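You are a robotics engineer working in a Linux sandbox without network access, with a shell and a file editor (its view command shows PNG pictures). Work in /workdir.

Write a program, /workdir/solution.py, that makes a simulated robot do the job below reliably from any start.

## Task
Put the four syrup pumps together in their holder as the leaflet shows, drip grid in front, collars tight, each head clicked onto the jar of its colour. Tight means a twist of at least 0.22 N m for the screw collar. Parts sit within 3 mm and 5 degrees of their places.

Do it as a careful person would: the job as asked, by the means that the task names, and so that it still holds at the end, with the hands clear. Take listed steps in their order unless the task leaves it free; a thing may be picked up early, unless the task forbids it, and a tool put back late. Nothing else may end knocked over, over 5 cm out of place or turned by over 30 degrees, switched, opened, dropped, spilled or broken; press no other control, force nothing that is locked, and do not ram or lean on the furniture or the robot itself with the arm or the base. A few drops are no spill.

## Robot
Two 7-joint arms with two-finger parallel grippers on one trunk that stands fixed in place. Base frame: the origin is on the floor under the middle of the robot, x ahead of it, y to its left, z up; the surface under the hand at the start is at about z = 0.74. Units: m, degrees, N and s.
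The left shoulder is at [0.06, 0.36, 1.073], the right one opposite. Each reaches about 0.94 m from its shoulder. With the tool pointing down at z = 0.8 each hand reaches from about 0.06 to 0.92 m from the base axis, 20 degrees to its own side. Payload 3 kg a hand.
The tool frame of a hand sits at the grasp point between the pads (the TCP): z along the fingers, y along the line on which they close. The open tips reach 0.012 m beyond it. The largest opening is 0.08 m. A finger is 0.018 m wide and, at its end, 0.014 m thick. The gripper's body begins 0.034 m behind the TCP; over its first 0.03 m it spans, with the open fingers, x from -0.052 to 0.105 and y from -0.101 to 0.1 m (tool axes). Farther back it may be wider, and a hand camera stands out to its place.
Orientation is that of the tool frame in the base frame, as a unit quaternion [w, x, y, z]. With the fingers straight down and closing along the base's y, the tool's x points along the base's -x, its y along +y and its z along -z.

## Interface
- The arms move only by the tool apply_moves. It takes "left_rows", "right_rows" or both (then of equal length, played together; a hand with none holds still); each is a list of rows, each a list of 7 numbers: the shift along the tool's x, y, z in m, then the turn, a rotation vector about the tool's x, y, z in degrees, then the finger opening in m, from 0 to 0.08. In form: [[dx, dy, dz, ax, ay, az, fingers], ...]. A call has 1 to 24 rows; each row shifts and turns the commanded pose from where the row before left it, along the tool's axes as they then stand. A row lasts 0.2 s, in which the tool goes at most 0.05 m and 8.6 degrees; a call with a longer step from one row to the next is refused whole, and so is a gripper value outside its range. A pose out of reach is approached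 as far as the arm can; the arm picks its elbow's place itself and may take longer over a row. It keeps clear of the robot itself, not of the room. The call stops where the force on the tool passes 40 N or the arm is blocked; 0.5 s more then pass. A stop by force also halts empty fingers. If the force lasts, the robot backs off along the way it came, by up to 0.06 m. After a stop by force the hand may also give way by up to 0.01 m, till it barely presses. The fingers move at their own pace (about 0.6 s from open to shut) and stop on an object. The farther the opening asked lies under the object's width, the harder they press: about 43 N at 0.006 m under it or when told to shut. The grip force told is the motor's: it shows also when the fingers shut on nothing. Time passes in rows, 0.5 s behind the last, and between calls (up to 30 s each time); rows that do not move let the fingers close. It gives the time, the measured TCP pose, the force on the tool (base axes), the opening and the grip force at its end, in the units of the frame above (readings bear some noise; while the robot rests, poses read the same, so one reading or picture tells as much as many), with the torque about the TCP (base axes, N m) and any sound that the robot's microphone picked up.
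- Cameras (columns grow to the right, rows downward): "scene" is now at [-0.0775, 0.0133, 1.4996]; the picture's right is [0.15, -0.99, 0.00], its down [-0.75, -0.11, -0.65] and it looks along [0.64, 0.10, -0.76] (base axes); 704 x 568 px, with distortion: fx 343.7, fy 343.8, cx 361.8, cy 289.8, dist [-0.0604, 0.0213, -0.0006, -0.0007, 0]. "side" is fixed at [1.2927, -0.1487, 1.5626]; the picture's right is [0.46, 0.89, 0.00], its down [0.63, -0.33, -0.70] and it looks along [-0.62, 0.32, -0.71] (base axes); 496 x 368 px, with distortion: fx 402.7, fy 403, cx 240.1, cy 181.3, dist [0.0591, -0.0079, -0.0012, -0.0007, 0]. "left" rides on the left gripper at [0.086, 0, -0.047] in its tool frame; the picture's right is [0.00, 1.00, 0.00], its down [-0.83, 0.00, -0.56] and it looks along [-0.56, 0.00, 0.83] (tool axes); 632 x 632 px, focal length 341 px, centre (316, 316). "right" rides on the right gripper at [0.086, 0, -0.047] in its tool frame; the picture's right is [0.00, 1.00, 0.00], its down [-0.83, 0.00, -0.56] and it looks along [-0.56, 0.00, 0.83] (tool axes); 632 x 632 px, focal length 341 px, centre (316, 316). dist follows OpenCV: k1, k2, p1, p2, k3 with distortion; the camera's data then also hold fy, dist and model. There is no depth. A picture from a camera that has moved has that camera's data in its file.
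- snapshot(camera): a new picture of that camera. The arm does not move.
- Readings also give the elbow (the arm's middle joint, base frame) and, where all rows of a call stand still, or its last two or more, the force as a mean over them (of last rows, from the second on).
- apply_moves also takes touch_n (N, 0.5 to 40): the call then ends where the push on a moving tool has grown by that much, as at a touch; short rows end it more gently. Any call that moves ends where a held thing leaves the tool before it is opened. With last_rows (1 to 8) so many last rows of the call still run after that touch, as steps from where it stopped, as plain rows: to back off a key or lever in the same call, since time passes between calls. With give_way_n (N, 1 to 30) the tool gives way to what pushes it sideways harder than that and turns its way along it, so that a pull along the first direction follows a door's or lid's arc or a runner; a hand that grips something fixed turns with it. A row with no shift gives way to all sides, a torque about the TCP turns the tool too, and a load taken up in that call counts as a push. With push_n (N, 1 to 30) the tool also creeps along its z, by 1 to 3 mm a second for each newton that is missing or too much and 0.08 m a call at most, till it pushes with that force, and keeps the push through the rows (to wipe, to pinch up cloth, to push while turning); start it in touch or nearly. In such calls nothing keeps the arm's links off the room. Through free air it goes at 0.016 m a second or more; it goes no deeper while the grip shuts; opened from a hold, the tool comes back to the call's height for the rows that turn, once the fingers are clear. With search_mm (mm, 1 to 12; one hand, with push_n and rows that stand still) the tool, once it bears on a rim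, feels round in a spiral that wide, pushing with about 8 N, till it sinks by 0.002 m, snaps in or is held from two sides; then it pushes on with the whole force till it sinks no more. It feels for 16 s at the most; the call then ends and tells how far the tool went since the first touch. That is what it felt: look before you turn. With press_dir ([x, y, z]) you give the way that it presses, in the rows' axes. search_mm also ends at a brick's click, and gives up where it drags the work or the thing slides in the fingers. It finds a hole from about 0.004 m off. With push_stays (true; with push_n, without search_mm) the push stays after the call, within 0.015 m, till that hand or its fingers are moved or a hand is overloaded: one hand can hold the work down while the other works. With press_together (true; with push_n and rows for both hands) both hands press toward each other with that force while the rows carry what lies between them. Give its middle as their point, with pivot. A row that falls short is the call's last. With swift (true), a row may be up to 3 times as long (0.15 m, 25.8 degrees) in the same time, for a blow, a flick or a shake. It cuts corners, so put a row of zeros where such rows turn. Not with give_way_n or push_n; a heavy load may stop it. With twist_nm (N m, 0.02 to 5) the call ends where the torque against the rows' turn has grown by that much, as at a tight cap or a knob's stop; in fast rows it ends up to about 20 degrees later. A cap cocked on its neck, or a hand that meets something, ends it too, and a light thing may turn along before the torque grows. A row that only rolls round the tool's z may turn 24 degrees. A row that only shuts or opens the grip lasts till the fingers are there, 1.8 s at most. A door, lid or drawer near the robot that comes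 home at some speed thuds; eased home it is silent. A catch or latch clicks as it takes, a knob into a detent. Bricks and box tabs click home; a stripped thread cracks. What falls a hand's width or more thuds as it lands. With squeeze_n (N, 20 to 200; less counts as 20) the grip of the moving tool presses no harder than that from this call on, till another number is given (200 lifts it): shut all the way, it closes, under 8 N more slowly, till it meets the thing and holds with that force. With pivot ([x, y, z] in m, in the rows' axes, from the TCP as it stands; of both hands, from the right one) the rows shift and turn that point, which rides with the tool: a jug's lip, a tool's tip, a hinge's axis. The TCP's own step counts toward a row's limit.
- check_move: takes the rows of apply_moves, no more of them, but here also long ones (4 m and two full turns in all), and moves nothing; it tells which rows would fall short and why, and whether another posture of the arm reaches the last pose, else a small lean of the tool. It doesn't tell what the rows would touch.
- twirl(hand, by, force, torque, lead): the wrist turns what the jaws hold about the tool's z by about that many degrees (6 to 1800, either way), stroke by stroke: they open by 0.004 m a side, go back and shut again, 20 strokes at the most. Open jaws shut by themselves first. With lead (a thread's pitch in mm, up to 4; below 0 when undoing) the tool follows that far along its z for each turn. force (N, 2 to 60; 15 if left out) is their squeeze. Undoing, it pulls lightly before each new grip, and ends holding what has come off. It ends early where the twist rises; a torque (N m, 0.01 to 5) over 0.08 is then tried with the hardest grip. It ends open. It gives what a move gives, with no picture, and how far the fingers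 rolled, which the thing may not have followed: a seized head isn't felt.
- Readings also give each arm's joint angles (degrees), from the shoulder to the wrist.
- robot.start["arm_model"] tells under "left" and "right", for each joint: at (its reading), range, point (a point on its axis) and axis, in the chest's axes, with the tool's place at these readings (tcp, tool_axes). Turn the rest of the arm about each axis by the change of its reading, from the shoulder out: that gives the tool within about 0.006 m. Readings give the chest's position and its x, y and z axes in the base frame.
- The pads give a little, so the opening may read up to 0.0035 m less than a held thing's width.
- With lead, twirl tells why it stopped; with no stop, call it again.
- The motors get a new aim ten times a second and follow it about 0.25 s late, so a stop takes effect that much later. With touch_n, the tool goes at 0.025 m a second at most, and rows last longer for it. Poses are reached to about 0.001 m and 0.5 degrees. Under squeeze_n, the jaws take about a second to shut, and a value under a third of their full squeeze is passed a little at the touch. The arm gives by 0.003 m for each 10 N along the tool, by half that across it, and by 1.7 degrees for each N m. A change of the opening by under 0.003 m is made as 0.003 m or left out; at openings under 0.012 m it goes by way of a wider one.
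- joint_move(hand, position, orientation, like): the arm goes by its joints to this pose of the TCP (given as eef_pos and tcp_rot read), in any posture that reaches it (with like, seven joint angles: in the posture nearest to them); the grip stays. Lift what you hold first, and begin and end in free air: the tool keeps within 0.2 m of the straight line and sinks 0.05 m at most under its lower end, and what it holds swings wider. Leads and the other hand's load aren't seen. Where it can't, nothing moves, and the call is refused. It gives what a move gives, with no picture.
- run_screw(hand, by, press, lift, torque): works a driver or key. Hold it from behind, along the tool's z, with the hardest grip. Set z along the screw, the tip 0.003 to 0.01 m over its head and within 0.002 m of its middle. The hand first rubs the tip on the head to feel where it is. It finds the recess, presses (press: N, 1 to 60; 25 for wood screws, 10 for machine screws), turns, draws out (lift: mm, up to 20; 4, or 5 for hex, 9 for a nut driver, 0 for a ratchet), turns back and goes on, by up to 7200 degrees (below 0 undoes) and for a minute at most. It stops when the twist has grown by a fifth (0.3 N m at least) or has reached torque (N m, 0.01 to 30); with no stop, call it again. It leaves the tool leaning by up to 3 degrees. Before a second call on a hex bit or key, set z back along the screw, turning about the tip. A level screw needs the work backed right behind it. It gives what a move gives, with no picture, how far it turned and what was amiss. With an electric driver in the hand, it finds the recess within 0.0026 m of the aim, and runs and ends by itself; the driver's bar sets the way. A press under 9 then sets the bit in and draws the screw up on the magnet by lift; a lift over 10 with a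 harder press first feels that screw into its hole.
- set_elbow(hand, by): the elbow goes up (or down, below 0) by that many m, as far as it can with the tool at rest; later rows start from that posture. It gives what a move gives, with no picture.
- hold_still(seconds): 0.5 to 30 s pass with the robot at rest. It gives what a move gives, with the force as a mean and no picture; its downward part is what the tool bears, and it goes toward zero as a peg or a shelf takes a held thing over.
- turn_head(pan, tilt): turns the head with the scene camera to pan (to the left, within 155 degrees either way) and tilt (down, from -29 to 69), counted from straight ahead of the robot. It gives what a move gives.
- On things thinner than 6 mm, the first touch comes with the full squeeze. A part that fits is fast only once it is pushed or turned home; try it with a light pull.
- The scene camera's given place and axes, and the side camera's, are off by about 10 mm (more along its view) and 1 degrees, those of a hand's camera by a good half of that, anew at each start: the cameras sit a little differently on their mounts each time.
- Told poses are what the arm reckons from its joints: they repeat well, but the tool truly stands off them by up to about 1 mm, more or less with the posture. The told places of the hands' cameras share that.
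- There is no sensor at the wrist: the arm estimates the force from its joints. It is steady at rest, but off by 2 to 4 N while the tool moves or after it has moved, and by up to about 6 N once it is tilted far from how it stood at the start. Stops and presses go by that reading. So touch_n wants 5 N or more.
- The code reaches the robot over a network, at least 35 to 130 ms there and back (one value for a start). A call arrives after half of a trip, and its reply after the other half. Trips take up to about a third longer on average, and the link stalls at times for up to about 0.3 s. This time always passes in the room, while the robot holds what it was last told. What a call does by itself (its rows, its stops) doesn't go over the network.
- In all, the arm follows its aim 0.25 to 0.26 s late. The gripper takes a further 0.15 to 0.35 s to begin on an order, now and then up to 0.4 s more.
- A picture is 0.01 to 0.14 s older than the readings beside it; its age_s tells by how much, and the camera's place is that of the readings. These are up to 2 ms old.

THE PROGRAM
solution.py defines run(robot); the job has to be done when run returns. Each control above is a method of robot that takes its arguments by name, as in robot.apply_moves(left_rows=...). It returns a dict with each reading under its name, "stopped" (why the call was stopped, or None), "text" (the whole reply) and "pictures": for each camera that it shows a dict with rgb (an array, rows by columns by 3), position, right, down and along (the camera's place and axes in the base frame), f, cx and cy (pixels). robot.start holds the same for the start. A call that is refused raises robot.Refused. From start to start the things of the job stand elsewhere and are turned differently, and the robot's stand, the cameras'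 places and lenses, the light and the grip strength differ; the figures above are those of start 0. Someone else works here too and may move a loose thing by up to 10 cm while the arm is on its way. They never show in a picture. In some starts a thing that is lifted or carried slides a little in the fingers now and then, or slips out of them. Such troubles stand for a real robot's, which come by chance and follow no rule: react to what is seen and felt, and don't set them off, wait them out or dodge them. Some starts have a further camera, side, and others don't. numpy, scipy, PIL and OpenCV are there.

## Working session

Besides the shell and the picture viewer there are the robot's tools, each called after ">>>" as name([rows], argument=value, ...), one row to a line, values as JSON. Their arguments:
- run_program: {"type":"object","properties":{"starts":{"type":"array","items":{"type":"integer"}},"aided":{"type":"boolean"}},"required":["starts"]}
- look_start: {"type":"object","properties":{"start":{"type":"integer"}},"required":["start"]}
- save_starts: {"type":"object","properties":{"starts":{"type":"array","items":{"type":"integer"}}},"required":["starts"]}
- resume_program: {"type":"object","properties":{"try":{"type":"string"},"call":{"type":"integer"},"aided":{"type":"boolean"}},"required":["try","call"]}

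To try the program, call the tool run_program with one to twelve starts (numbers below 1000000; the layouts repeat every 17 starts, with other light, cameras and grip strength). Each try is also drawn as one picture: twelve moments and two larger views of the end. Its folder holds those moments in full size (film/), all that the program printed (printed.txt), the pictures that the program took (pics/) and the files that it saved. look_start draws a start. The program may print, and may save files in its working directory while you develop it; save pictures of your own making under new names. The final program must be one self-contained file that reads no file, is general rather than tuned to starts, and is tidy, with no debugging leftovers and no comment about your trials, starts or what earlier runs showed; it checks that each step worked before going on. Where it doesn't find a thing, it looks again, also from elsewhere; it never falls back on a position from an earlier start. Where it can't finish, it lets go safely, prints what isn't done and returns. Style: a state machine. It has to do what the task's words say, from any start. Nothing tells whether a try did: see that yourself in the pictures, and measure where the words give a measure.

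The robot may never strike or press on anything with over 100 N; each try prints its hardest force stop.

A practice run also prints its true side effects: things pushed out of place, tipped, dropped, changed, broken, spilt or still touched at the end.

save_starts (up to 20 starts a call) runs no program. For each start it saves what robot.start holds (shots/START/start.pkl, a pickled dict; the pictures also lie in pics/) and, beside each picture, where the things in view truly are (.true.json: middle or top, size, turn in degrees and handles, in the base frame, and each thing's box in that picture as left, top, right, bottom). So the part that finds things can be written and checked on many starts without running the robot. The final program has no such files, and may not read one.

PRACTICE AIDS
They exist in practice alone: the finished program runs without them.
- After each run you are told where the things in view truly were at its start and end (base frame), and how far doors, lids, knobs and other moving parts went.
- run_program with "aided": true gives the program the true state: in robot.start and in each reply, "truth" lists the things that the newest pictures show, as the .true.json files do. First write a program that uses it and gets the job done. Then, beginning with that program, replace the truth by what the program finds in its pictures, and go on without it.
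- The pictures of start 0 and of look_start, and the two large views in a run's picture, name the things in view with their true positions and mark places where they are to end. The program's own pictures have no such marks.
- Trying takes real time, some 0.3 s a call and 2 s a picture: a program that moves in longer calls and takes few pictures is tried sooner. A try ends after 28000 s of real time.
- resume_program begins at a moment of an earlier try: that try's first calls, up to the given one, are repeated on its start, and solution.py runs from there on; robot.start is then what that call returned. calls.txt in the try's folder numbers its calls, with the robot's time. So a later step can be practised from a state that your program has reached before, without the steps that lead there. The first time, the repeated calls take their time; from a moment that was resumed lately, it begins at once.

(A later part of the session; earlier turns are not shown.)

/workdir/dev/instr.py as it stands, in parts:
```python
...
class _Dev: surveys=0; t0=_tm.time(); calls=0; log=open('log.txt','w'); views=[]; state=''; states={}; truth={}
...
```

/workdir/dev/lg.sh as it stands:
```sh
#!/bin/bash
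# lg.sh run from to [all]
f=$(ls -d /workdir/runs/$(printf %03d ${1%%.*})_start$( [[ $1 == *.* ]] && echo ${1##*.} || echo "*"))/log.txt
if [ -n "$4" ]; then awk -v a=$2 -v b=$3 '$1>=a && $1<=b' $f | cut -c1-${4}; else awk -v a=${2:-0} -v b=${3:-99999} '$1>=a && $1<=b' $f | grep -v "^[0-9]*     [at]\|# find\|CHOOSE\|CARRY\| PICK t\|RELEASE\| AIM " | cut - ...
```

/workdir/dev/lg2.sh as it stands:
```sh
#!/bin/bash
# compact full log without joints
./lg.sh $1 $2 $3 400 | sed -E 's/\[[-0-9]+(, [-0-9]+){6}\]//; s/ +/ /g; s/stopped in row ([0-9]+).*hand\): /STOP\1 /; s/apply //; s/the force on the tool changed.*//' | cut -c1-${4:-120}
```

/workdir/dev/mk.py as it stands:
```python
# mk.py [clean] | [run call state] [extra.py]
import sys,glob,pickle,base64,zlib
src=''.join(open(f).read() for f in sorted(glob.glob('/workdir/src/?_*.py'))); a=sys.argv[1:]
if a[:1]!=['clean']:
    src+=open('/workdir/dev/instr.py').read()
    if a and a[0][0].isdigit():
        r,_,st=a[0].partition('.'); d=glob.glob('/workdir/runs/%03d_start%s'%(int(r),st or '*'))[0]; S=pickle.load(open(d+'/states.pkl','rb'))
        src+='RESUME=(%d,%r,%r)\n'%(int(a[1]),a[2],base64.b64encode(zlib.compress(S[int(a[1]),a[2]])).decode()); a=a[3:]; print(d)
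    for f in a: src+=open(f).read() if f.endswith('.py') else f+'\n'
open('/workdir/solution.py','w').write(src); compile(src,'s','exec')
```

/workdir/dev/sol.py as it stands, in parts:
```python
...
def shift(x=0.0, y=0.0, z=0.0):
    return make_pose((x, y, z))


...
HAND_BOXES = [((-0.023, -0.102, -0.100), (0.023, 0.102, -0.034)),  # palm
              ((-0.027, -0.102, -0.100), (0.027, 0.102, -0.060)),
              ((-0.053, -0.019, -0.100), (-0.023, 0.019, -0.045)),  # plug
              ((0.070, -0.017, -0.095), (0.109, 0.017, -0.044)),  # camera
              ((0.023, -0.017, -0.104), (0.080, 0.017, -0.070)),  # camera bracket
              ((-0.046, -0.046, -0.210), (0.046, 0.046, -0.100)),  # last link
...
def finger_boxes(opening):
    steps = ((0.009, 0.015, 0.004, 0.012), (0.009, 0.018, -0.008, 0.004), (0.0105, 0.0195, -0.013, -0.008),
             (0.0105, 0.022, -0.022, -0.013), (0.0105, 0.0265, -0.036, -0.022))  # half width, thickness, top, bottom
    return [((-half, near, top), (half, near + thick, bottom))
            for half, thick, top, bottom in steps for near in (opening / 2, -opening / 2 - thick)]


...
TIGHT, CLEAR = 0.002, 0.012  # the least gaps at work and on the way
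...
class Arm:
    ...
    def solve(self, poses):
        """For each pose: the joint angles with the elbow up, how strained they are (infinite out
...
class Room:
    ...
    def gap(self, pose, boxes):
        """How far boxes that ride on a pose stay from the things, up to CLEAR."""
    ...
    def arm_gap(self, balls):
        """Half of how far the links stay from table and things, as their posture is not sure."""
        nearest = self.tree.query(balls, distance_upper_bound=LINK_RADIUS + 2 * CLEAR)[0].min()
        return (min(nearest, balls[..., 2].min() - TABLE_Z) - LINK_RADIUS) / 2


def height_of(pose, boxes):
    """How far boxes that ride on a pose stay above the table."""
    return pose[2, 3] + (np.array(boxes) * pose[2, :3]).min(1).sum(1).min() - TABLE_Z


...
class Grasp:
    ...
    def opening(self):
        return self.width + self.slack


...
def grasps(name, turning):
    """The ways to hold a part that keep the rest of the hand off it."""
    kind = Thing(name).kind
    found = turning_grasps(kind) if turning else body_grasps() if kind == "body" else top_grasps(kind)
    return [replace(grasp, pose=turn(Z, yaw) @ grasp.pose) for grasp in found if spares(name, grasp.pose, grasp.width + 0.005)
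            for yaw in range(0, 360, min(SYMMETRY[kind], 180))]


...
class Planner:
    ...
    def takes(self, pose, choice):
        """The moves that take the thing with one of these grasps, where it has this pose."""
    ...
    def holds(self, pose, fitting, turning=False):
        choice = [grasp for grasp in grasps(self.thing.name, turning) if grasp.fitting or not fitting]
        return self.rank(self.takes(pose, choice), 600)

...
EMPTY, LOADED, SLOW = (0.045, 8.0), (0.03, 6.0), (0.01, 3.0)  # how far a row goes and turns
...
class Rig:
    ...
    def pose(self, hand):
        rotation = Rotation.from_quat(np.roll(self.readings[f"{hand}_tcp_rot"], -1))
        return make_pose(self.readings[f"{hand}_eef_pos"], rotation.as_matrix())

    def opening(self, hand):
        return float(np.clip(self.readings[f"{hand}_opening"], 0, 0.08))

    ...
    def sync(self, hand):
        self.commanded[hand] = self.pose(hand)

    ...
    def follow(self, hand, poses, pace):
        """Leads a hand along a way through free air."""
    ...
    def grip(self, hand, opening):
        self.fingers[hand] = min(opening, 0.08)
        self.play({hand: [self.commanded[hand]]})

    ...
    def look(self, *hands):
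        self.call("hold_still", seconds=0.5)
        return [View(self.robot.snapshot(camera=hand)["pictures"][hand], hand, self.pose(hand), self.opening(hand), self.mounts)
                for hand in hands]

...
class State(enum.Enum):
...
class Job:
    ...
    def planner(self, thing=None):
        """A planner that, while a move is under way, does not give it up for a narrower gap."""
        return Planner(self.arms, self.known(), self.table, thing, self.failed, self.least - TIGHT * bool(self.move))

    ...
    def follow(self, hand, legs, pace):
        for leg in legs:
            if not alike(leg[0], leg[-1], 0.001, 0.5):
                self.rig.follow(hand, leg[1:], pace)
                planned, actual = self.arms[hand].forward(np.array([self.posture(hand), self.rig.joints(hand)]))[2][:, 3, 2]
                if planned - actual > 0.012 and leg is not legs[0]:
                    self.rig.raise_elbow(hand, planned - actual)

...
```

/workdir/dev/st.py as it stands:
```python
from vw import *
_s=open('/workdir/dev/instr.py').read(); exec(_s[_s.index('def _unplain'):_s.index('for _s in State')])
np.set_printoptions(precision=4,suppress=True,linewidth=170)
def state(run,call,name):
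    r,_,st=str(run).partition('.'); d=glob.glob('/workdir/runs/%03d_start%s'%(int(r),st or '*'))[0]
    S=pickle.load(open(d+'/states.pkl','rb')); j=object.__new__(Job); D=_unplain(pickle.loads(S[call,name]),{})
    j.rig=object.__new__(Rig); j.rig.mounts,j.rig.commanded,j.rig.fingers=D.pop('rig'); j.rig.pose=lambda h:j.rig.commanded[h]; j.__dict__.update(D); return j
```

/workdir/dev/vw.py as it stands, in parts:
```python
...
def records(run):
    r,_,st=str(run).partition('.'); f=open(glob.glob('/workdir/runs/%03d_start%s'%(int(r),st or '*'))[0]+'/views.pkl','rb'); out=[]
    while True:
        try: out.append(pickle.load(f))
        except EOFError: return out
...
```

```bash
cd /workdir/dev; ./lg2.sh 28.1 158 216 190 | grep -v "# find \(body\|collar\|.* head\)\|# sits"; echo; ./lg2.sh 28.9 0 2000 170 | grep -n -B14 -A3 "TROUBLE" | head -70
```

```text
158 l 13 [0.6342, 0.0001, 0.8894] [0.5, -1.0, -0.5] 0.0483 
158 SURVEY t293
159 l 13 [0.6052, 0.2807, 1.0096] [1.4, 0.6, -0.3] 0.0483 
160 l 13 [0.5773, 0.561, 1.129] [1.8, -2.0, -0.7] 0.0483 
197 # find grid [(0.63, 0.639, -0.02, 0.759, 29)]
197 CHOOSE t336
197 plan PICK left grid [ 0.627 -0.05 0.78 ] lean21 c4.3 [ 0. 30. 23.] skew0 tray c6.5 cpu3
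197 PICK t336 left grid
198 r 8 [0.5791, -0.5606, 1.1308] [0.9, 0.6, 1.2] 0.0796 
199 joint r 0 [0.5791, -0.5601, 1.1307] [1.2, 1.0, 0.5] 0.0796 
200 l 17 [0.6175, -0.0509, 0.8916] [1.7, 0.6, 0.1] 0.0639 
202 # sight grid q0.79 n90 [-0.8 0.4 4. ] [ 1.2 -0.4 0.3] err [ 0.8 -1.5 -13.6]
202 CHOOSE t361
202 plan PICK right grid [0.627 0.01 0.783] lean22 c4.1 [ -0. -30. 23.] skew0 tray c6.3 cpu3
202 PICK t361 right grid
203 l 17 [0.5804, 0.5602, 1.1301] [1.7, 0.2, 1.8] 0.0639 
204 r 16 [0.6161, 0.0108, 0.8913] [-0.1, 1.3, 1.2] 0.0636 
206 # sight grid q0.77 n92 [-0.1 -0.4 1.8] [-0.6 -0.4 -0.1] err [ 1. -1. -15.4]
207 r 20 T8 [0.6155, 0.0098, 0.8156] [-1.2, 0.1, 1.4] 0.0636 
209 # sight grid q0.76 n82 [-0.8 -0. -2.6] [-0.2 -0.9 -0.1] err [ 1.8 -1. -12.8]
210 r 9 T8 [0.6253, 0.01, 0.7822] [-2.1, 0.6, 1.5] 0.0636 
211 r 1 [0.6102, 0.0124, 0.7828] [-2.1, 0.7, 0.2] 0.0116 STOP1 the force on the tool passed its limit 
211 !!! TROUBLE the hand was stopped: STOP1 the force on the tool passed its limit at 127 N (the readings are from after the stop); the commanded pose is now the measured one
211 RECOVER t382 right grid
212 r 1 [0.6094, 0.0136, 0.7824] [-1.6, 0.6, 0.3] 0.0639 
213 r 13 [0.5983, 0.0127, 0.8902] [-1.6, 0.2, 0.1] 0.0639 
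213 SURVEY t387
214 r 16 [0.5785, -0.5603, 1.1302] [-0.4, 0.9, -0.5] 0.0639 
215 joint r 0 [0.5788, -0.56, 1.13] [-0.2, 0.6, 0.5] 0.0639 

300-275 CHOOSE t528
301-275 plan PICK left green jar [0.762 0.516 0.82 ] lean0 c0.0 [ 0. 0. 80.] skew0 green c0.2 cpu1
302-275 PICK t528 left green jar
303-276 l 13 [0.7599, 0.5167, 0.8915] [0.0, -3.2, 1.0] 0.0695 
304-278 # sight green jar q0.89 n166 [0.4 0.5 0. ] [0. 0. 0.1] err [-0.4 0.1 0. ]
305-279 l 11 T8 [0.7628, 0.5171, 0.8497] [0.8, -1.0, 2.4] 0.0695 
306-281 # sight green jar q0.77 n173 [-0.5 -0.3 -0. ] [ 0. 0. -0.6] err [0.1 0.5 0. ]
307-282 l 8 T8 [0.7619, 0.5163, 0.8197] [0.0, -0.9, 3.9] 0.0695 
308-283 l 1 [0.7619, 0.516, 0.8208] [0.1, -1.2, 3.4] 0.0559 
309-284 l 5 [0.7612, 0.5164, 0.8498] [1.0, -0.3, -0.9] 0.0559 
310-286 # check_load green jar q0.82 n118 [ 0.2 0.2 -0.6] [ 0.4 -0.1 -0. ] err [-0.3 0.5 -0.2]
311-286 # check_load green jar q0.84 n123 [ 0.2 0. -1.6] [ 0. -0.2 -0. ] err [-0.4 0.6 0.8]
312-286 CARRY t544 left green jar
313-287 l 5 [0.7616, 0.5161, 0.9465] [-1.0, -0.5, 0.0] 0.0315 STOP5 the held thing left the tool; the comman
314:287 !!! TROUBLE the hand was stopped: STOP5 the held thing left the tool; the commanded pose is now the measured one
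315-287 RECOVER t546 left green jar
316-288 l 1 [0.7611, 0.5157, 0.9466] [-1.4, 0.2, 0.6] 0.0703 
317-289 l 9 [0.7617, 0.5161, 1.016] [-0.1, -1.8, -1.3] 0.0703 
```

```bash
cd /workdir/runs; for f in */log.txt; do grep -H -B3 "apply.*left the tool" $f | sed -E 's/\[[-0-9]+(, [-0-9]+){6}\]//; s/ +/ /g' | cut -c1-150; done; grep -l "left the tool" */calls.txt */printed.txt 2>/dev/null; cat 028_start9/printed.txt; ls 028_start9 028_start9/film
```

```text
025_start7/log.txt-477 apply l 5 [0.5855, 0.4183, 0.7873] [-0.2, -0.4, -1.5] 0.0319 
025_start7/log.txt-479 CARRY t1144 left purple head
025_start7/log.txt-480 apply l 7 [0.5852, 0.4169, 0.937] [1.3, 0.8, -1.5] 0.0319 
025_start7/log.txt:481 apply l 19 [0.604, 0.2764, 0.9369] [0.9, 0.6, -1.4] 0.0 heard: thud stopped in row 6 (left hand): the held thing left the tool;
028_start13/log.txt-332 # check_load body q0.78 n11 [0. 0. 0.4] [ 0. -0.3 0. ] err [-0.6 0.4 1.4]
028_start13/log.txt-332 # check_load body q0.29 n14 [-1.1 -0.2 -8.8] [-0.4 5.1 -0. ] err [ 0.5 0.6 10.5]
028_start13/log.txt-332 CARRY t569 left body
028_start13/log.txt:333 apply l 7 [0.4232, -0.1838, 0.9228] [0.0, 0.7, 0.4] 0.0 stopped in row 6 (left hand): the held thing left the tool; the comman
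028_start9/log.txt-286 # check_load green jar q0.82 n118 [ 0.2 0.2 -0.6] [ 0.4 -0.1 -0. ] err [-0.3 0.5 -0.2]
028_start9/log.txt-286 # check_load green jar q0.84 n123 [ 0.2 0. -1.6] [ 0. -0.2 -0. ] err [-0.4 0.6 0.8]
028_start9/log.txt-286 CARRY t544 left green jar
028_start9/log.txt:287 apply l 5 [0.7616, 0.5161, 0.9465] [-1.0, -0.5, 0.0] 0.0315 stopped in row 5 (left hand): the held thing left the tool; the com
009_start7/printed.txt
025_start7/printed.txt
028_start13/printed.txt
028_start9/printed.txt
carry: the hand was stopped: stopped in row 5 (left hand): the held thing left the tool; the commanded pose is now the measured one
No jar can be taken.
Not done: green jar not fitted, body not fitted, body not fitted, body not fitted, body not fitted, collar not fitted, collar not fitted, collar not fitted, collar not fitted, red head not fitted, yellow head not fitted, green head not fitted, purple head not fitted
calls 329 t 604 real 690 cpu 98
028_start9:
calls.txt
film
film.png
log.txt
pics
printed.txt
solution.py
states.pkl
views.pkl

028_start9/film:
00_0s.png
01_24s.png
02_68s.png
03_97s.png
04_122s.png
05_181s.png
06_214s.png
07_282s.png
08_350s.png
09_438s.png
10_513s.png
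11_605s.png
```

```bash
cd /workdir/dev; ./lg2.sh 28.10 0 2000 170 | grep -B32 -A3 "TROUBLE.*sit right" | head -70
```

```text
146 plan PICK left yellow jar [0.73 0.402 0.82 ] lean0 c0.0 [ 0. 0. 80.] skew0 yellow c0.2 cpu1
146 PICK t350 left yellow jar
147 r 19 [0.5773, -0.5621, 1.1268] [-2.1, 1.3, -1.3] 0.0405 
148 joint r 0 [0.5775, -0.5616, 1.127] [-1.7, 1.3, -0.9] 0.0405 
149 l 17 [0.7311, 0.4024, 0.8911] [-2.4, -1.6, 1.4] 0.0699 
151 # sight yellow jar q0.82 n167 [0.2 0.5 0. ] [0. 0. 0.2] err [0.2 0.3 0. ]
151 # watch purple jar q0.33 n128 [0. 0. 0.] [0. 0. 0.] err [-0.3 0.4 0. ]
152 l 11 T8 [0.7294, 0.4026, 0.8498] [-0.5, 0.2, 2.9] 0.0699 
154 # sight yellow jar q0.65 n171 [0.3 0.2 0. ] [ 0. 0. -0.3] err [-0.1 0.1 0. ]
154 # watch purple jar q0.08 n87 [0. 0. 0.] [0. 0. 0.] err [-0.3 0.4 0. ]
155 l 8 T8 [0.7308, 0.4024, 0.8195] [-2.4, -1.1, 2.0] 0.0699 
156 l 1 [0.7309, 0.4025, 0.8195] [-2.1, -1.1, 1.9] 0.0559 
157 l 5 [0.7305, 0.4027, 0.8497] [-1.9, -2.0, -2.4] 0.0559 
159 # check_load yellow jar q0.70 n126 [-0. -0.1 -0. ] [-0.2 -0.1 -0. ] err [ 0.5 -0.4 0.5]
159 # check_load yellow jar q0.64 n141 [-0.1 -0.4 -2.8] [-1.2 0.4 -0. ] err [ 0.5 -0.1 3.3]
159 CARRY t373 left yellow jar
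160 l 3 [0.7311, 0.4032, 0.8749] [-1.5, -2.4, -2.7] 0.0559 
161 l 9 [0.6575, 0.1943, 0.8753] [-0.6, -2.1, -0.9] 0.0559 
162 l 2 [0.6555, 0.1938, 0.8687] [-1.0, -0.2, 0.7] 0.0559 
162 AIM t378 left yellow jar
163 l 2 [0.6555, 0.1938, 0.8689] [-0.9, -0.1, 0.6] 0.0559 
165 # check_load yellow jar q0.78 n124 [0. 0.4 0.1] [ 0.2 -0. 0. ] err [-0.5 -1. 0.1]
165 # check_load yellow jar q0.67 n143 [ 0. 0.4 -0.9] [-0.4 -0.1 -0. ] err [-0.5 -1.1 1.1]
165 FIT t380 left yellow jar
166 l 5 [0.6618, 0.1872, 0.8648] [-0.9, 1.4, -0.7] 0.0559 
167 l 5 T8 [0.6616, 0.1871, 0.853] [-1.5, 1.0, 1.0] 0.0559 
168 l 22 T30 [0.6563, 0.1942, 0.8399] [-0.7, 2.4, 2.0] 0.0559 
169 l 8 T10 [0.6558, 0.194, 0.8236] [-1.8, 3.8, 2.5] 0.0559 STOP8 
169 RELEASE t391 left yellow jar
170 l 1 [0.656, 0.1942, 0.8233] [-1.8, 4.5, 1.6] 0.0659 
171 l 9 [0.656, 0.1937, 0.8929] [-0.9, -1.3, -2.5] 0.0659 
173 # sits yellow jar q0.15 n127 [-3.9 -0.5 0.3] [ 0.3 -0.8 0.8] err [-1. -0.5 68.7]
173 !!! TROUBLE the yellow jar does not seem to sit right
173 RECOVER t395 left yellow jar
174 l 1 [0.6559, 0.1936, 0.8924] [-1.0, -1.2, -2.4] 0.0737 
175 l 9 [0.6558, 0.1932, 0.9627] [-0.7, -1.4, -1.3] 0.0737 
```

```bash
cd /workdir/dev; python vw.py 28.10 159 165 173 r; python - <<'E'
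from st import *
for r in records('28.10'):
    if 155<r['call']<185:
        print(r['call'],r['hand'],[(t['name'][:14],np.round(t['centre'],4).tolist(),t.get('yaw')) for t in r['truth'] if 'pinea' in t['name']])
E
grep -n "^16[6-9]\|^17[0-5]" ../runs/028_start10/calls.txt | cut -c1-260
```

```text
159 left [('pineapple syru', [0.731, 0.402, 0.822], 58.0)]
165 left [('pineapple syru', [0.655, 0.193, 0.841], 90.0)]
173 left [('pineapple syru', [0.651, 0.193, 0.865], 90.0)]
180 left [('pineapple syru', [0.659, 0.109, 0.803], -26.0)]
181 right [('pineapple syru', [0.659, 0.109, 0.803], -26.0)]
184 left [('pineapple syru', [0.659, 0.109, 0.803], -26.0)]
166:166 381.6 s apply_moves
167:167 383.2 s apply_moves
168:168 388.2 s apply_moves
169:169 390.7 s apply_moves
170:170 391.8 s apply_moves
171:171 394.2 s apply_moves
172:172 395.2 s hold_still
173:173 395.3 s snapshot
174:174 396.5 s apply_moves
175:175 398.8 s apply_moves
```

View /tmp/a.png

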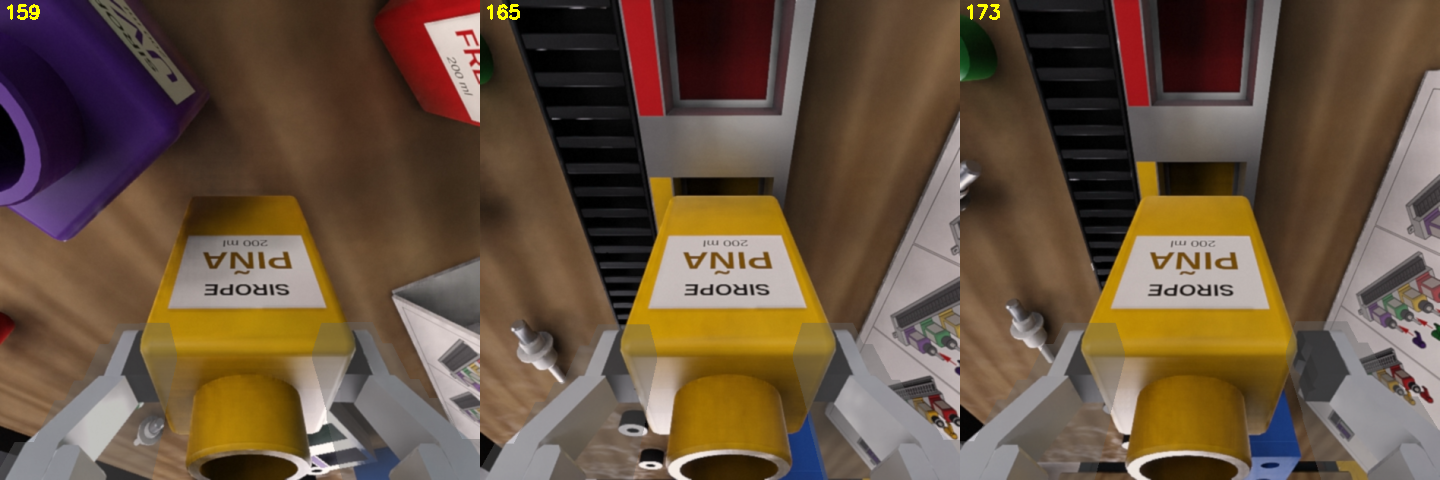

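```bash
cd /workdir/dev; cat x1.py | head -30; cat > x2.py <<'E'
def HOOK(j):
    def release():
        r=j.rig; h='left'
        def rep(tag):
            r.look(h); print(tag,'t%.1f'%r.readings['time'],r.pose(h)[:3,3],r.opening(h),r.readings['left_force'],[(t['centre'],t['yaw']) for t in _Dev.truth if 'pinea' in t['name'] and 'jar' in t['name']])
        rep('held'); r.grip(h,0.0659); rep('open'); r.sync(h); p=r.pose(h)
        r.follow(h,[shift(z=0.015)@p],SLOW); rep('up15'); rep('again')
        r.follow(h,[p],SLOW); rep('down'); r.grip(h,0.074); rep('wider')
        r.follow(h,[shift(z=0.015)@p],SLOW); rep('up15')
        return State.END
    j.release=release
E
python mk.py 28.10 169 release x2.py
```

```text
def _x(j):
    def fit():
        rig=j.rig; h=j.move.hand; P=j.placing
        poses=[p@j.move.grasp.pose for p in corner_first(P.target,j.move.grasp)]
        L('target',P.target[:3,3],'tool axes',poses[-1][:3,0],poses[-1][:3,1])
        def jar():
            r=rig.robot.snapshot(camera=h); L('   jar',[(t['centre'],t['yaw'],t['tilt'],t['foot_top_z']) for t in r['truth'] if 'grape' in t['name']],rig.readings[h+'_ft_torque'],rig.commanded[h][:3,3])
        rig.follow(h,poses[:1],SLOW); rig.push(h,poses[1:2],0.003,touch_n=8); jar()
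        for a,b in itertools.pairwise(poses[1:]):
            for p in blend(a,b,[1/3,2/3,1] if distance(a,b)>0.004 and angle(a,b)<1 else [1]): rig.play({h:[p]})
            jar()
        return State.END
    j.fit=fit
HOOK=_x
/workdir/runs/028_start10
```

>>> resume_program(try="runs/028_start10", call=169, aided=true)

```text
start 10: the program ran to its end; ended at 405 s after 19 calls; force stops 0; side effects: none; picture: runs/029_start10/film.png
truly, at the start (base frame, m): drip grid middle [0.755, 0.15, 0.75], turned -90.0 degrees; strawberry syrup jar middle [0.866, 0.436, 0.792], turned 15.0 degrees; pump body middle [0.46, 0.011, 0.752], turned 173.0 degrees; pineapple syrup jar middle [0.73, 0.403, 0.792], turned 58.0 degrees; pump body middle [0.653, -0.068, 0.758], turned 103.0 degrees; mint syrup jar middle [0.823, 0.568, 0.792], turned 105.0 degrees; pump body middle [0.755, -0.28, 0.758], turned 100.0 degrees; grape syrup jar middle [0.723, 0.494, 0.792], turned -83.0 degrees; pump body middle [0.797, -0.387, 0.752], turned -108.0 degrees; screw collar middle [0.583, -0.077, 0.749], turned -63.0 degrees; red pump head middle [0.46, 0.419, 0.754], turned -70.0 degrees; screw collar middle [0.524, -0.171, 0.749], turned -156.0 degrees; yellow pump head middle [0.619, 0.603, 0.754], turned -76.0 degrees; screw collar middle [0.526, -0.329, 0.749], turned 37.0 degrees; green pump head middle [0.493, 0.291, 0.754], turned -110.0 degrees; screw collar middle [0.679, -0.28, 0.749], turned -89.0 degrees
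truly, at the end (base frame, m): drip grid middle [0.584, 0.151, 0.754], turned -90.0 degrees; strawberry syrup jar middle [0.866, 0.436, 0.792], turned 15.0 degrees; pump body middle [0.46, 0.011, 0.753], turned 173.0 degrees; pineapple syrup jar middle [0.655, 0.195, 0.796], turned 90.0 degrees; pump body middle [0.439, 0.182, 0.752], turned 154.0 degrees; mint syrup jar middle [0.823, 0.568, 0.792], turned 105.0 degrees; pump body middle [0.755, -0.28, 0.758], turned 100.0 degrees; grape syrup jar middle [0.723, 0.494, 0.792], turned -83.0 degrees; pump body middle [0.797, -0.387, 0.752], turned -108.0 degrees; screw collar middle [0.583, -0.077, 0.749], turned -63.0 degrees; red pump head middle [0.46, 0.419, 0.754], turned -70.0 degrees; screw collar middle [0.524, -0.171, 0.749], turned -156.0 degrees; yellow pump head middle [0.619, 0.603, 0.754], turned -76.0 degrees; screw collar middle [0.526, -0.329, 0.749], turned 37.0 degrees; green pump head middle [0.493, 0.291, 0.754], turned -110.0 degrees; screw collar middle [0.679, -0.28, 0.749], turned -89.0 degrees
held t391.7 [0.6558 0.1943 0.8235] 0.0559 [-1.4, 4.5, 2.2] [([0.655, 0.194, 0.796], 90.0)]
open t394.4 [0.6559 0.1942 0.8234] 0.0659 [-0.4, 0.6, 1.1] [([0.652, 0.194, 0.798], 90.0)]
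up15 t396.9 [0.6557 0.1944 0.8384] 0.0659 [-1.3, 2.8, -3.3] [([0.652, 0.194, 0.812], 90.0)]
again t398.0 [0.6557 0.1944 0.8385] 0.0659 [-1.2, 2.5, -3.3] [([0.652, 0.194, 0.812], 90.0)]
down t400.5 [0.656  0.1944 0.8241] 0.0659 [-0.5, 2.9, 1.0] [([0.652, 0.194, 0.798], 90.0)]
wider t402.7 [0.6585 0.1948 0.8238] 0.0726 [9.5, 3.5, -2.8] [([0.652, 0.194, 0.798], 90.0)]
up15 t405.2 [0.6531 0.1926 0.8379] 0.0737 [-0.4, -1.9, 0.6] [([0.655, 0.195, 0.796], 90.0)]
Not done: red jar not fitted, yellow jar not fitted, green jar not fitted, purple jar not fitted, body not fitted, body not fitted, body not fitted, body not fitted, collar not fitted, collar not fitted, collar not fitted, collar not fitted, red head not fitted, yellow head not fitted, green head not fitted, purple head not fitted
calls 188 t 405 real 14 cpu 1
```

```bash
cd /workdir/dev; cat > x2.py <<'E'
def HOOK(j):
    def release():
        r=j.rig; h='left'
        def rep(tag):
            r.look(h); print(tag,'t%.1f'%r.readings['time'],r.pose(h)[:3,3],r.opening(h),r.readings['left_force'],[(t['centre'],t['yaw']) for t in _Dev.truth if 'pinea' in t['name'] and 'jar' in t['name']])
        r.grip(h,0.072); rep('open'); r.sync(h); p=r.pose(h)
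        r.follow(h,[shift(z=0.01)@p],SLOW); rep('up10'); r.follow(h,[shift(z=0.02)@p],SLOW); rep('up20')
        return State.END
    j.release=release
E
python mk.py 28.10 169 release x2.py; grep -h "# check_load" ../runs/028_start10/log.txt | cut -c1-100 | head -20
```

```text
/workdir/runs/028_start10
50   # check_load body q0.51 n112 [ 0.4 -1.  -0.6] [-0.6 -0.4  0.5] err [-1.1  0.7  1.1]
50   # check_load body q0.60 n112 [ 0.  -0.6 -1.5] [0.3 0.  0.3] err [-0.7  0.3  2. ]
57   # check_load body q0.87 n146 [-0.1 -0.3  0.1] [-0.3  0.1  0.1] err [-0.5  0.7  1.5]
57   # check_load body q0.86 n146 [ 0.  -0.5  0.2] [-0.6 -0.1 -0. ] err [-0.6  0.9  1.4]
125   # check_load grid q0.31 n88 [ 0.1 -0.  -0.7] [-0.2  0.  -0. ] err [-0.5  3.3  1.2]
125   # check_load grid q0.63 n84 [ 0.4 -0.2 -2.4] [-2.8  0.  -0.5] err [-0.8  3.5  2.8]
131   # check_load grid q0.59 n85 [-0.1 -0.  -0.3] [-0.1  0.   0.1] err [-0.5  2.9  2.8]
131   # check_load grid q0.55 n85 [ 0.2 -0.  -1.2] [-0.7 -0.  -0.1] err [-0.7  2.9  3.8]
159   # check_load yellow jar q0.70 n126 [-0.  -0.1 -0. ] [-0.2 -0.1 -0. ] err [ 0.5 -0.4  0.5]
159   # check_load yellow jar q0.64 n141 [-0.1 -0.4 -2.8] [-1.2  0.4 -0. ] err [ 0.5 -0.1  3.3]
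165   # check_load yellow jar q0.78 n124 [0.  0.4 0.1] [ 0.2 -0.   0. ] err [-0.5 -1.   0.1]
165   # check_load yellow jar q0.67 n143 [ 0.   0.4 -0.9] [-0.4 -0.1 -0. ] err [-0.5 -1.1  1.1]
225   # check_load purple jar q0.79 n127 [0.3 0.2 0. ] [-0.  -0.2 -0.1] err [-0.1 -0.1  0.1]
225   # check_load purple jar q0.76 n134 [ 0.3  0.3 -0.2] [-0.4 -0.2 -0.1] err [-0.1 -0.3  0.3]
232   # check_load purple jar q0.77 n129 [-0.2  0.3 -0. ] [-0.2  0.2  0.2] err [-0.9 -0.6 -0.1]
232   # check_load purple jar q0.68 n142 [-0.2  0.3 -1.3] [-1.   0.1  0.1] err [-0.9 -0.6  1.2]
240   # check_load purple jar q0.43 n127 [ 0.  -0.6 -0. ] [-0. -0. -0.] err [ -1.2  -0.7 -11.2]
240   # check_load purple jar q0.82 n147 [ -0.1  -0.5 -11.9] [2.5 0.  0.2] err [-1.1 -0.8  0.7]
243   # check_load purple jar q0.82 n147 [ 0.4  0.  -0.2] [ 0.2 -0.3 -0. ] err [-0.9 -0.7  0.3]
243   # check_load purple jar q0.80 n148 [ 0.4 -0.1 -0.3] [ 0.4 -0.3 -0. ] err [-0.9 -0.5  0.4]
```

>>> resume_program(try="runs/028_start10", call=169, aided=true)

```text
start 10: the program ran to its end; ended at 398 s after 9 calls; force stops 0; side effects: sirope jar pineapple is still touched; picture: runs/030_start10/film.png
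truly, at the start (base frame, m): drip grid middle [0.755, 0.15, 0.75], turned -90.0 degrees; strawberry syrup jar middle [0.866, 0.436, 0.792], turned 15.0 degrees; pump body middle [0.46, 0.011, 0.752], turned 173.0 degrees; pineapple syrup jar middle [0.73, 0.403, 0.792], turned 58.0 degrees; pump body middle [0.653, -0.068, 0.758], turned 103.0 degrees; mint syrup jar middle [0.823, 0.568, 0.792], turned 105.0 degrees; pump body middle [0.755, -0.28, 0.758], turned 100.0 degrees; grape syrup jar middle [0.723, 0.494, 0.792], turned -83.0 degrees; pump body middle [0.797, -0.387, 0.752], turned -108.0 degrees; screw collar middle [0.583, -0.077, 0.749], turned -63.0 degrees; red pump head middle [0.46, 0.419, 0.754], turned -70.0 degrees; screw collar middle [0.524, -0.171, 0.749], turned -156.0 degrees; yellow pump head middle [0.619, 0.603, 0.754], turned -76.0 degrees; screw collar middle [0.526, -0.329, 0.749], turned 37.0 degrees; green pump head middle [0.493, 0.291, 0.754], turned -110.0 degrees; screw collar middle [0.679, -0.28, 0.749], turned -89.0 degrees
truly, at the end (base frame, m): drip grid middle [0.584, 0.151, 0.754], turned -90.0 degrees; strawberry syrup jar middle [0.866, 0.436, 0.792], turned 15.0 degrees; pump body middle [0.46, 0.011, 0.753], turned 173.0 degrees; pineapple syrup jar middle [0.651, 0.194, 0.817], turned 90.0 degrees; pump body middle [0.439, 0.182, 0.752], turned 154.0 degrees; mint syrup jar middle [0.823, 0.568, 0.792], turned 105.0 degrees; pump body middle [0.755, -0.28, 0.758], turned 100.0 degrees; grape syrup jar middle [0.723, 0.494, 0.792], turned -83.0 degrees; pump body middle [0.797, -0.387, 0.752], turned -108.0 degrees; screw collar middle [0.583, -0.077, 0.749], turned -63.0 degrees; red pump head middle [0.46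, 0.419, 0.754], turned -70.0 degrees; screw collar middle [0.524, -0.171, 0.749], turned -156.0 degrees; yellow pump head middle [0.619, 0.603, 0.754], turned -76.0 degrees; screw collar middle [0.526, -0.329, 0.749], turned 37.0 degrees; green pump head middle [0.493, 0.291, 0.754], turned -110.0 degrees; screw collar middle [0.679, -0.28, 0.749], turned -89.0 degrees
open t392.9 [0.6577 0.1944 0.8236] 0.071 [3.2, 2.5, -0.3] [([0.652, 0.194, 0.798], 90.0)]
up10 t395.2 [0.6556 0.194  0.8322] 0.0718 [-0.3, 0.9, -1.8] [([0.65, 0.194, 0.808], 90.0)]
up20 t397.4 [0.6578 0.194  0.8431] 0.0718 [-2.2, 3.2, -3.6] [([0.651, 0.194, 0.817], 90.0)]
Not done: red jar not fitted, yellow jar not fitted, green jar not fitted, purple jar not fitted, body not fitted, body not fitted, body not fitted, body not fitted, collar not fitted, collar not fitted, collar not fitted, collar not fitted, red head not fitted, yellow head not fitted, green head not fitted, purple head not fitted
calls 178 t 397 real 7 cpu 1
```

```bash
cd /workdir/dev; ./lg2.sh 28.9 289 400 150 | grep -v " [lr] [0-9]"; ./lg2.sh 28.10 175 215 150 | grep -v " [lr] [0-9]"; ./lg2.sh 28.10 245 900 150 | grep -v " [lr] [0-9]\|# s\|# c"; cat ../runs/028_start10/printed.txt | cut -c1-200
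```

```text
289 SURVEY t550
327 # sits grid q0.69 n871 [-2.4 -0.2 0. ] [ 0. 0. -0.2] err [-0. 0.2 0. ]
327 # sits red jar q0.79 n1197 [-0.2 0.3 -0.4] [ 0.3 -0.4 -0.2] err [-0.1 0.6 0.4]
327 # sits yellow jar q0.60 n1333 [-0.6 0.1 0.2] [0. 0.1 0. ] err [ 0.9 0.8 -0.2]
327 # sits purple jar q0.58 n1182 [-0.7 0.3 0.3] [ 0.2 0. -0.5] err [ 1. -0.8 -0.3]
327 # find green jar [(0.69, 0.792, 0.444, 0.767, 90)]
327 CHOOSE t589
327 CHOOSE t589
327 CHOOSE t589
327 FINISH t589
175 SURVEY t399
213 # sits grid q0.80 n873 [-0.5 0.8 0. ] [ 0. 0. -0.1] err [-0.1 1.3 0. ]
213 # sits yellow jar q0.07 n1330 [-1.8 2.2 1.1] [ 1.3 1.4 -1.2] err [ 4.9 -87.2 5.9]
213 # find yellow jar [(0.71, 0.693, 0.145, 0.819, 108)]
213 CHOOSE t436
213 plan PICK left purple jar [0.723 0.493 0.82 ] lean0 c0.0 [ 0. 0. 80.] skew0 purple c0.3 cpu1
213 PICK t436 left purple jar
247 RELEASE t500 left purple jar
251 CHOOSE t504
251 plan PICK left red jar [0.866 0.436 0.821] lean10 c0.4 [ 0. 0. 81.] skew0 red c0.6 cpu1
251 PICK t504 left red jar
254 # watch green jar q0.28 n83 [ 0. -0. 0.] [0. 0. 0.] err [-0.7 0.2 0. ]
262 CARRY t520 left red jar
265 AIM t525 left red jar
268 # watch yellow jar q0.06 n35 [0. 0. 0.] [0. 0. 0.] err [-0.5 0.4 0.8]
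268 FIT t527 left red jar
272 RELEASE t538 left red jar
276 CHOOSE t543
276 CHOOSE t543
276 CHOOSE t543
276 SURVEY t543
314 CHOOSE t611
314 FINISH t611
release: the yellow jar does not seem to sit right
The yellow jar is not in its seat.
No jar can be taken.
No jar can be taken.
Not done: yellow jar not fitted, green jar not fitted, body not fitted, body not fitted, body not fitted, body not fitted, collar not fitted, collar not fitted, collar not fitted, collar not fitted, r
calls 316 t 636 real 987 cpu 320
```

```bash
cd /workdir/dev; cat top.py | head -30; cat > p5.py <<'E'
from st import *
import time
for run,call,name in (('28.9',327,'green jar'),('28.10',213,'yellow jar'),('28.10',314,'yellow jar')):
    j=state(run,call,'choose'); j.least=TIGHT; t=next(t for t in j.things if t.name==name); p=j.planner(t); print(run,t.pose.round(3),j.holder.pose[:3,3])
    tk=p.takes(t.pose,grasps(name,False)); print('takes',len(tk))
    for m in tk:
        if m.hand=='left' and m.grasp.slack>0.01:
            b=HAND_BOXES+finger_boxes(m.opening); _,s,balls=j.arms['left'].solve(np.array(m.poses)); print(m.poses[0][:3,2],m.poses[0][2,:2],s,'h%.3f'%height_of(m.poses[0],b),'gap%.3f'%p.room.gap(m.poses[0],b),'arm%.3f'%p.room.arm_gap(balls))
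    print(len(p.holds(t.pose,True)))
E
python p5.py
```

```text
from off import *
CC={'red':(220,40,40),'yellow':(230,190,30),'green':(40,170,70),'purple':(140,70,200),'blue':(50,90,220),'white':(245,245,245),'black':(20,20,20),'metal':(255,120,255),None:(140,140,150)}
def top(K,lo=(0.3,-0.62),hi=(1.0,0.35),sc=520,tool=None,text=''):
    im=np.zeros((int((hi[0]-lo[0])*sc),int((hi[1]-lo[1])*sc),3),np.uint8); im[:]=(110,80,50)
    px=lambda P:np.rint(np.c_[(hi[1]-P[:,1])*sc,(hi[0]-P[:,0])*sc]).astype(np.int32)
    S=[(apply(t.pose,s.corners),s.colour,t) for t in K if t.pose is not None for s in t.shape.solids]
    for P,c,t in sorted(S,key=lambda e:e[0][:,2].max()+0.05*(e[2].kind=='body')):
        col=CC[c] if c or t.kind!='holder' else (lambda g:(g,g,g))(int(70+3000*(P[:,2].max()-.74)))
        cv2.fillConvexPoly(im,cv2.convexHull(px(P)),col if t.kind!='leaflet' else (170,200,200))
    if tool is not None:
        for l,h in HAND_BOXES[:5]+finger_boxes(tool[1]): cv2.polylines(im,[cv2.convexHull(px(apply(tool[0],list(itertools.product(*zip(l,h))))))],True,(0,255,255))
    for y in (0.36,-0.36): cv2.circle(im,tuple(px(np.array([[0.06,y]]))[0].tolist()),int(0.79*sc),(0,0,0))
    cv2.putText(im,text,(4,18),0,.7,(255,255,0),2); return np.pad(im,((1,1),(1,1),(0,0)))
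if __name__=='__main__':
    ims=[]
    for s in map(int,sys.argv[1:]):
        K=[Thing(n,p) for n,p in pickle.load(open(f'../ds/w{s}.pkl','rb'))]
        y=np.mean([k.middle[1] for k in K if k.kind in('body','holder','stand')])
        ims.append(top(K,(0.42,y-0.42),(1.0,y+0.42),text=str(s)))
    sheet(ims,4)
28.9 [[ 0.01   0.997 -0.074  0.792]
 [-0.002 -0.074 -0.997  0.444]
 [-1.     0.01   0.001  0.767]
 [ 0.     0.     0.     1.   ]] [0.6553 0.15   0.74  ]
takes 24
[ 0.0548  0.6395 -0.7668] [-0.6418 -0.0098] [   inf    inf 0.8741] h-0.009 gap-0.018 arm0.007
[ 0.0627  0.7627 -0.6437] [-0.7652 -0.0098] [inf inf inf] h-0.028 gap-0.021 arm-0.004
[ 0.0687  0.8627 -0.501 ] [-0.8654 -0.0098] [inf inf inf] h-0.045 gap-0.023 arm-0.016
[ 0.0687  0.8627 -0.501 ] [0.8654 0.0098] [0.3076 0.3176 0.3405] h0.004 gap-0.023 arm-0.016
[ 0.0627  0.7627 -0.6437] [0.7652 0.0098] [0.2437 0.2501 0.2613] h0.012 gap-0.021 arm-0.004
[ 0.0548  0.6395 -0.7668] [0.6418 0.0098] [0.1763 0.1798 0.183 ] h0.012 gap-0.018 arm0.007
0
28.10 [[ 0.682  0.362 -0.635  0.693]
 [-0.32  -0.633 -0.705  0.145]
 [-0.657  0.684 -0.316  0.819]
 [ 0.     0.     0.     1.   ]] [0.656 0.149 0.74 ]
takes 0
0
28.10 [[ 0.681  0.36  -0.637  0.693]
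 [-0.319 -0.637 -0.701  0.145]
 [-0.658  0.681 -0.319  0.819]
 [ 0.     0.     0.     1.   ]] [0.656 0.149 0.74 ]
takes 0
0
```

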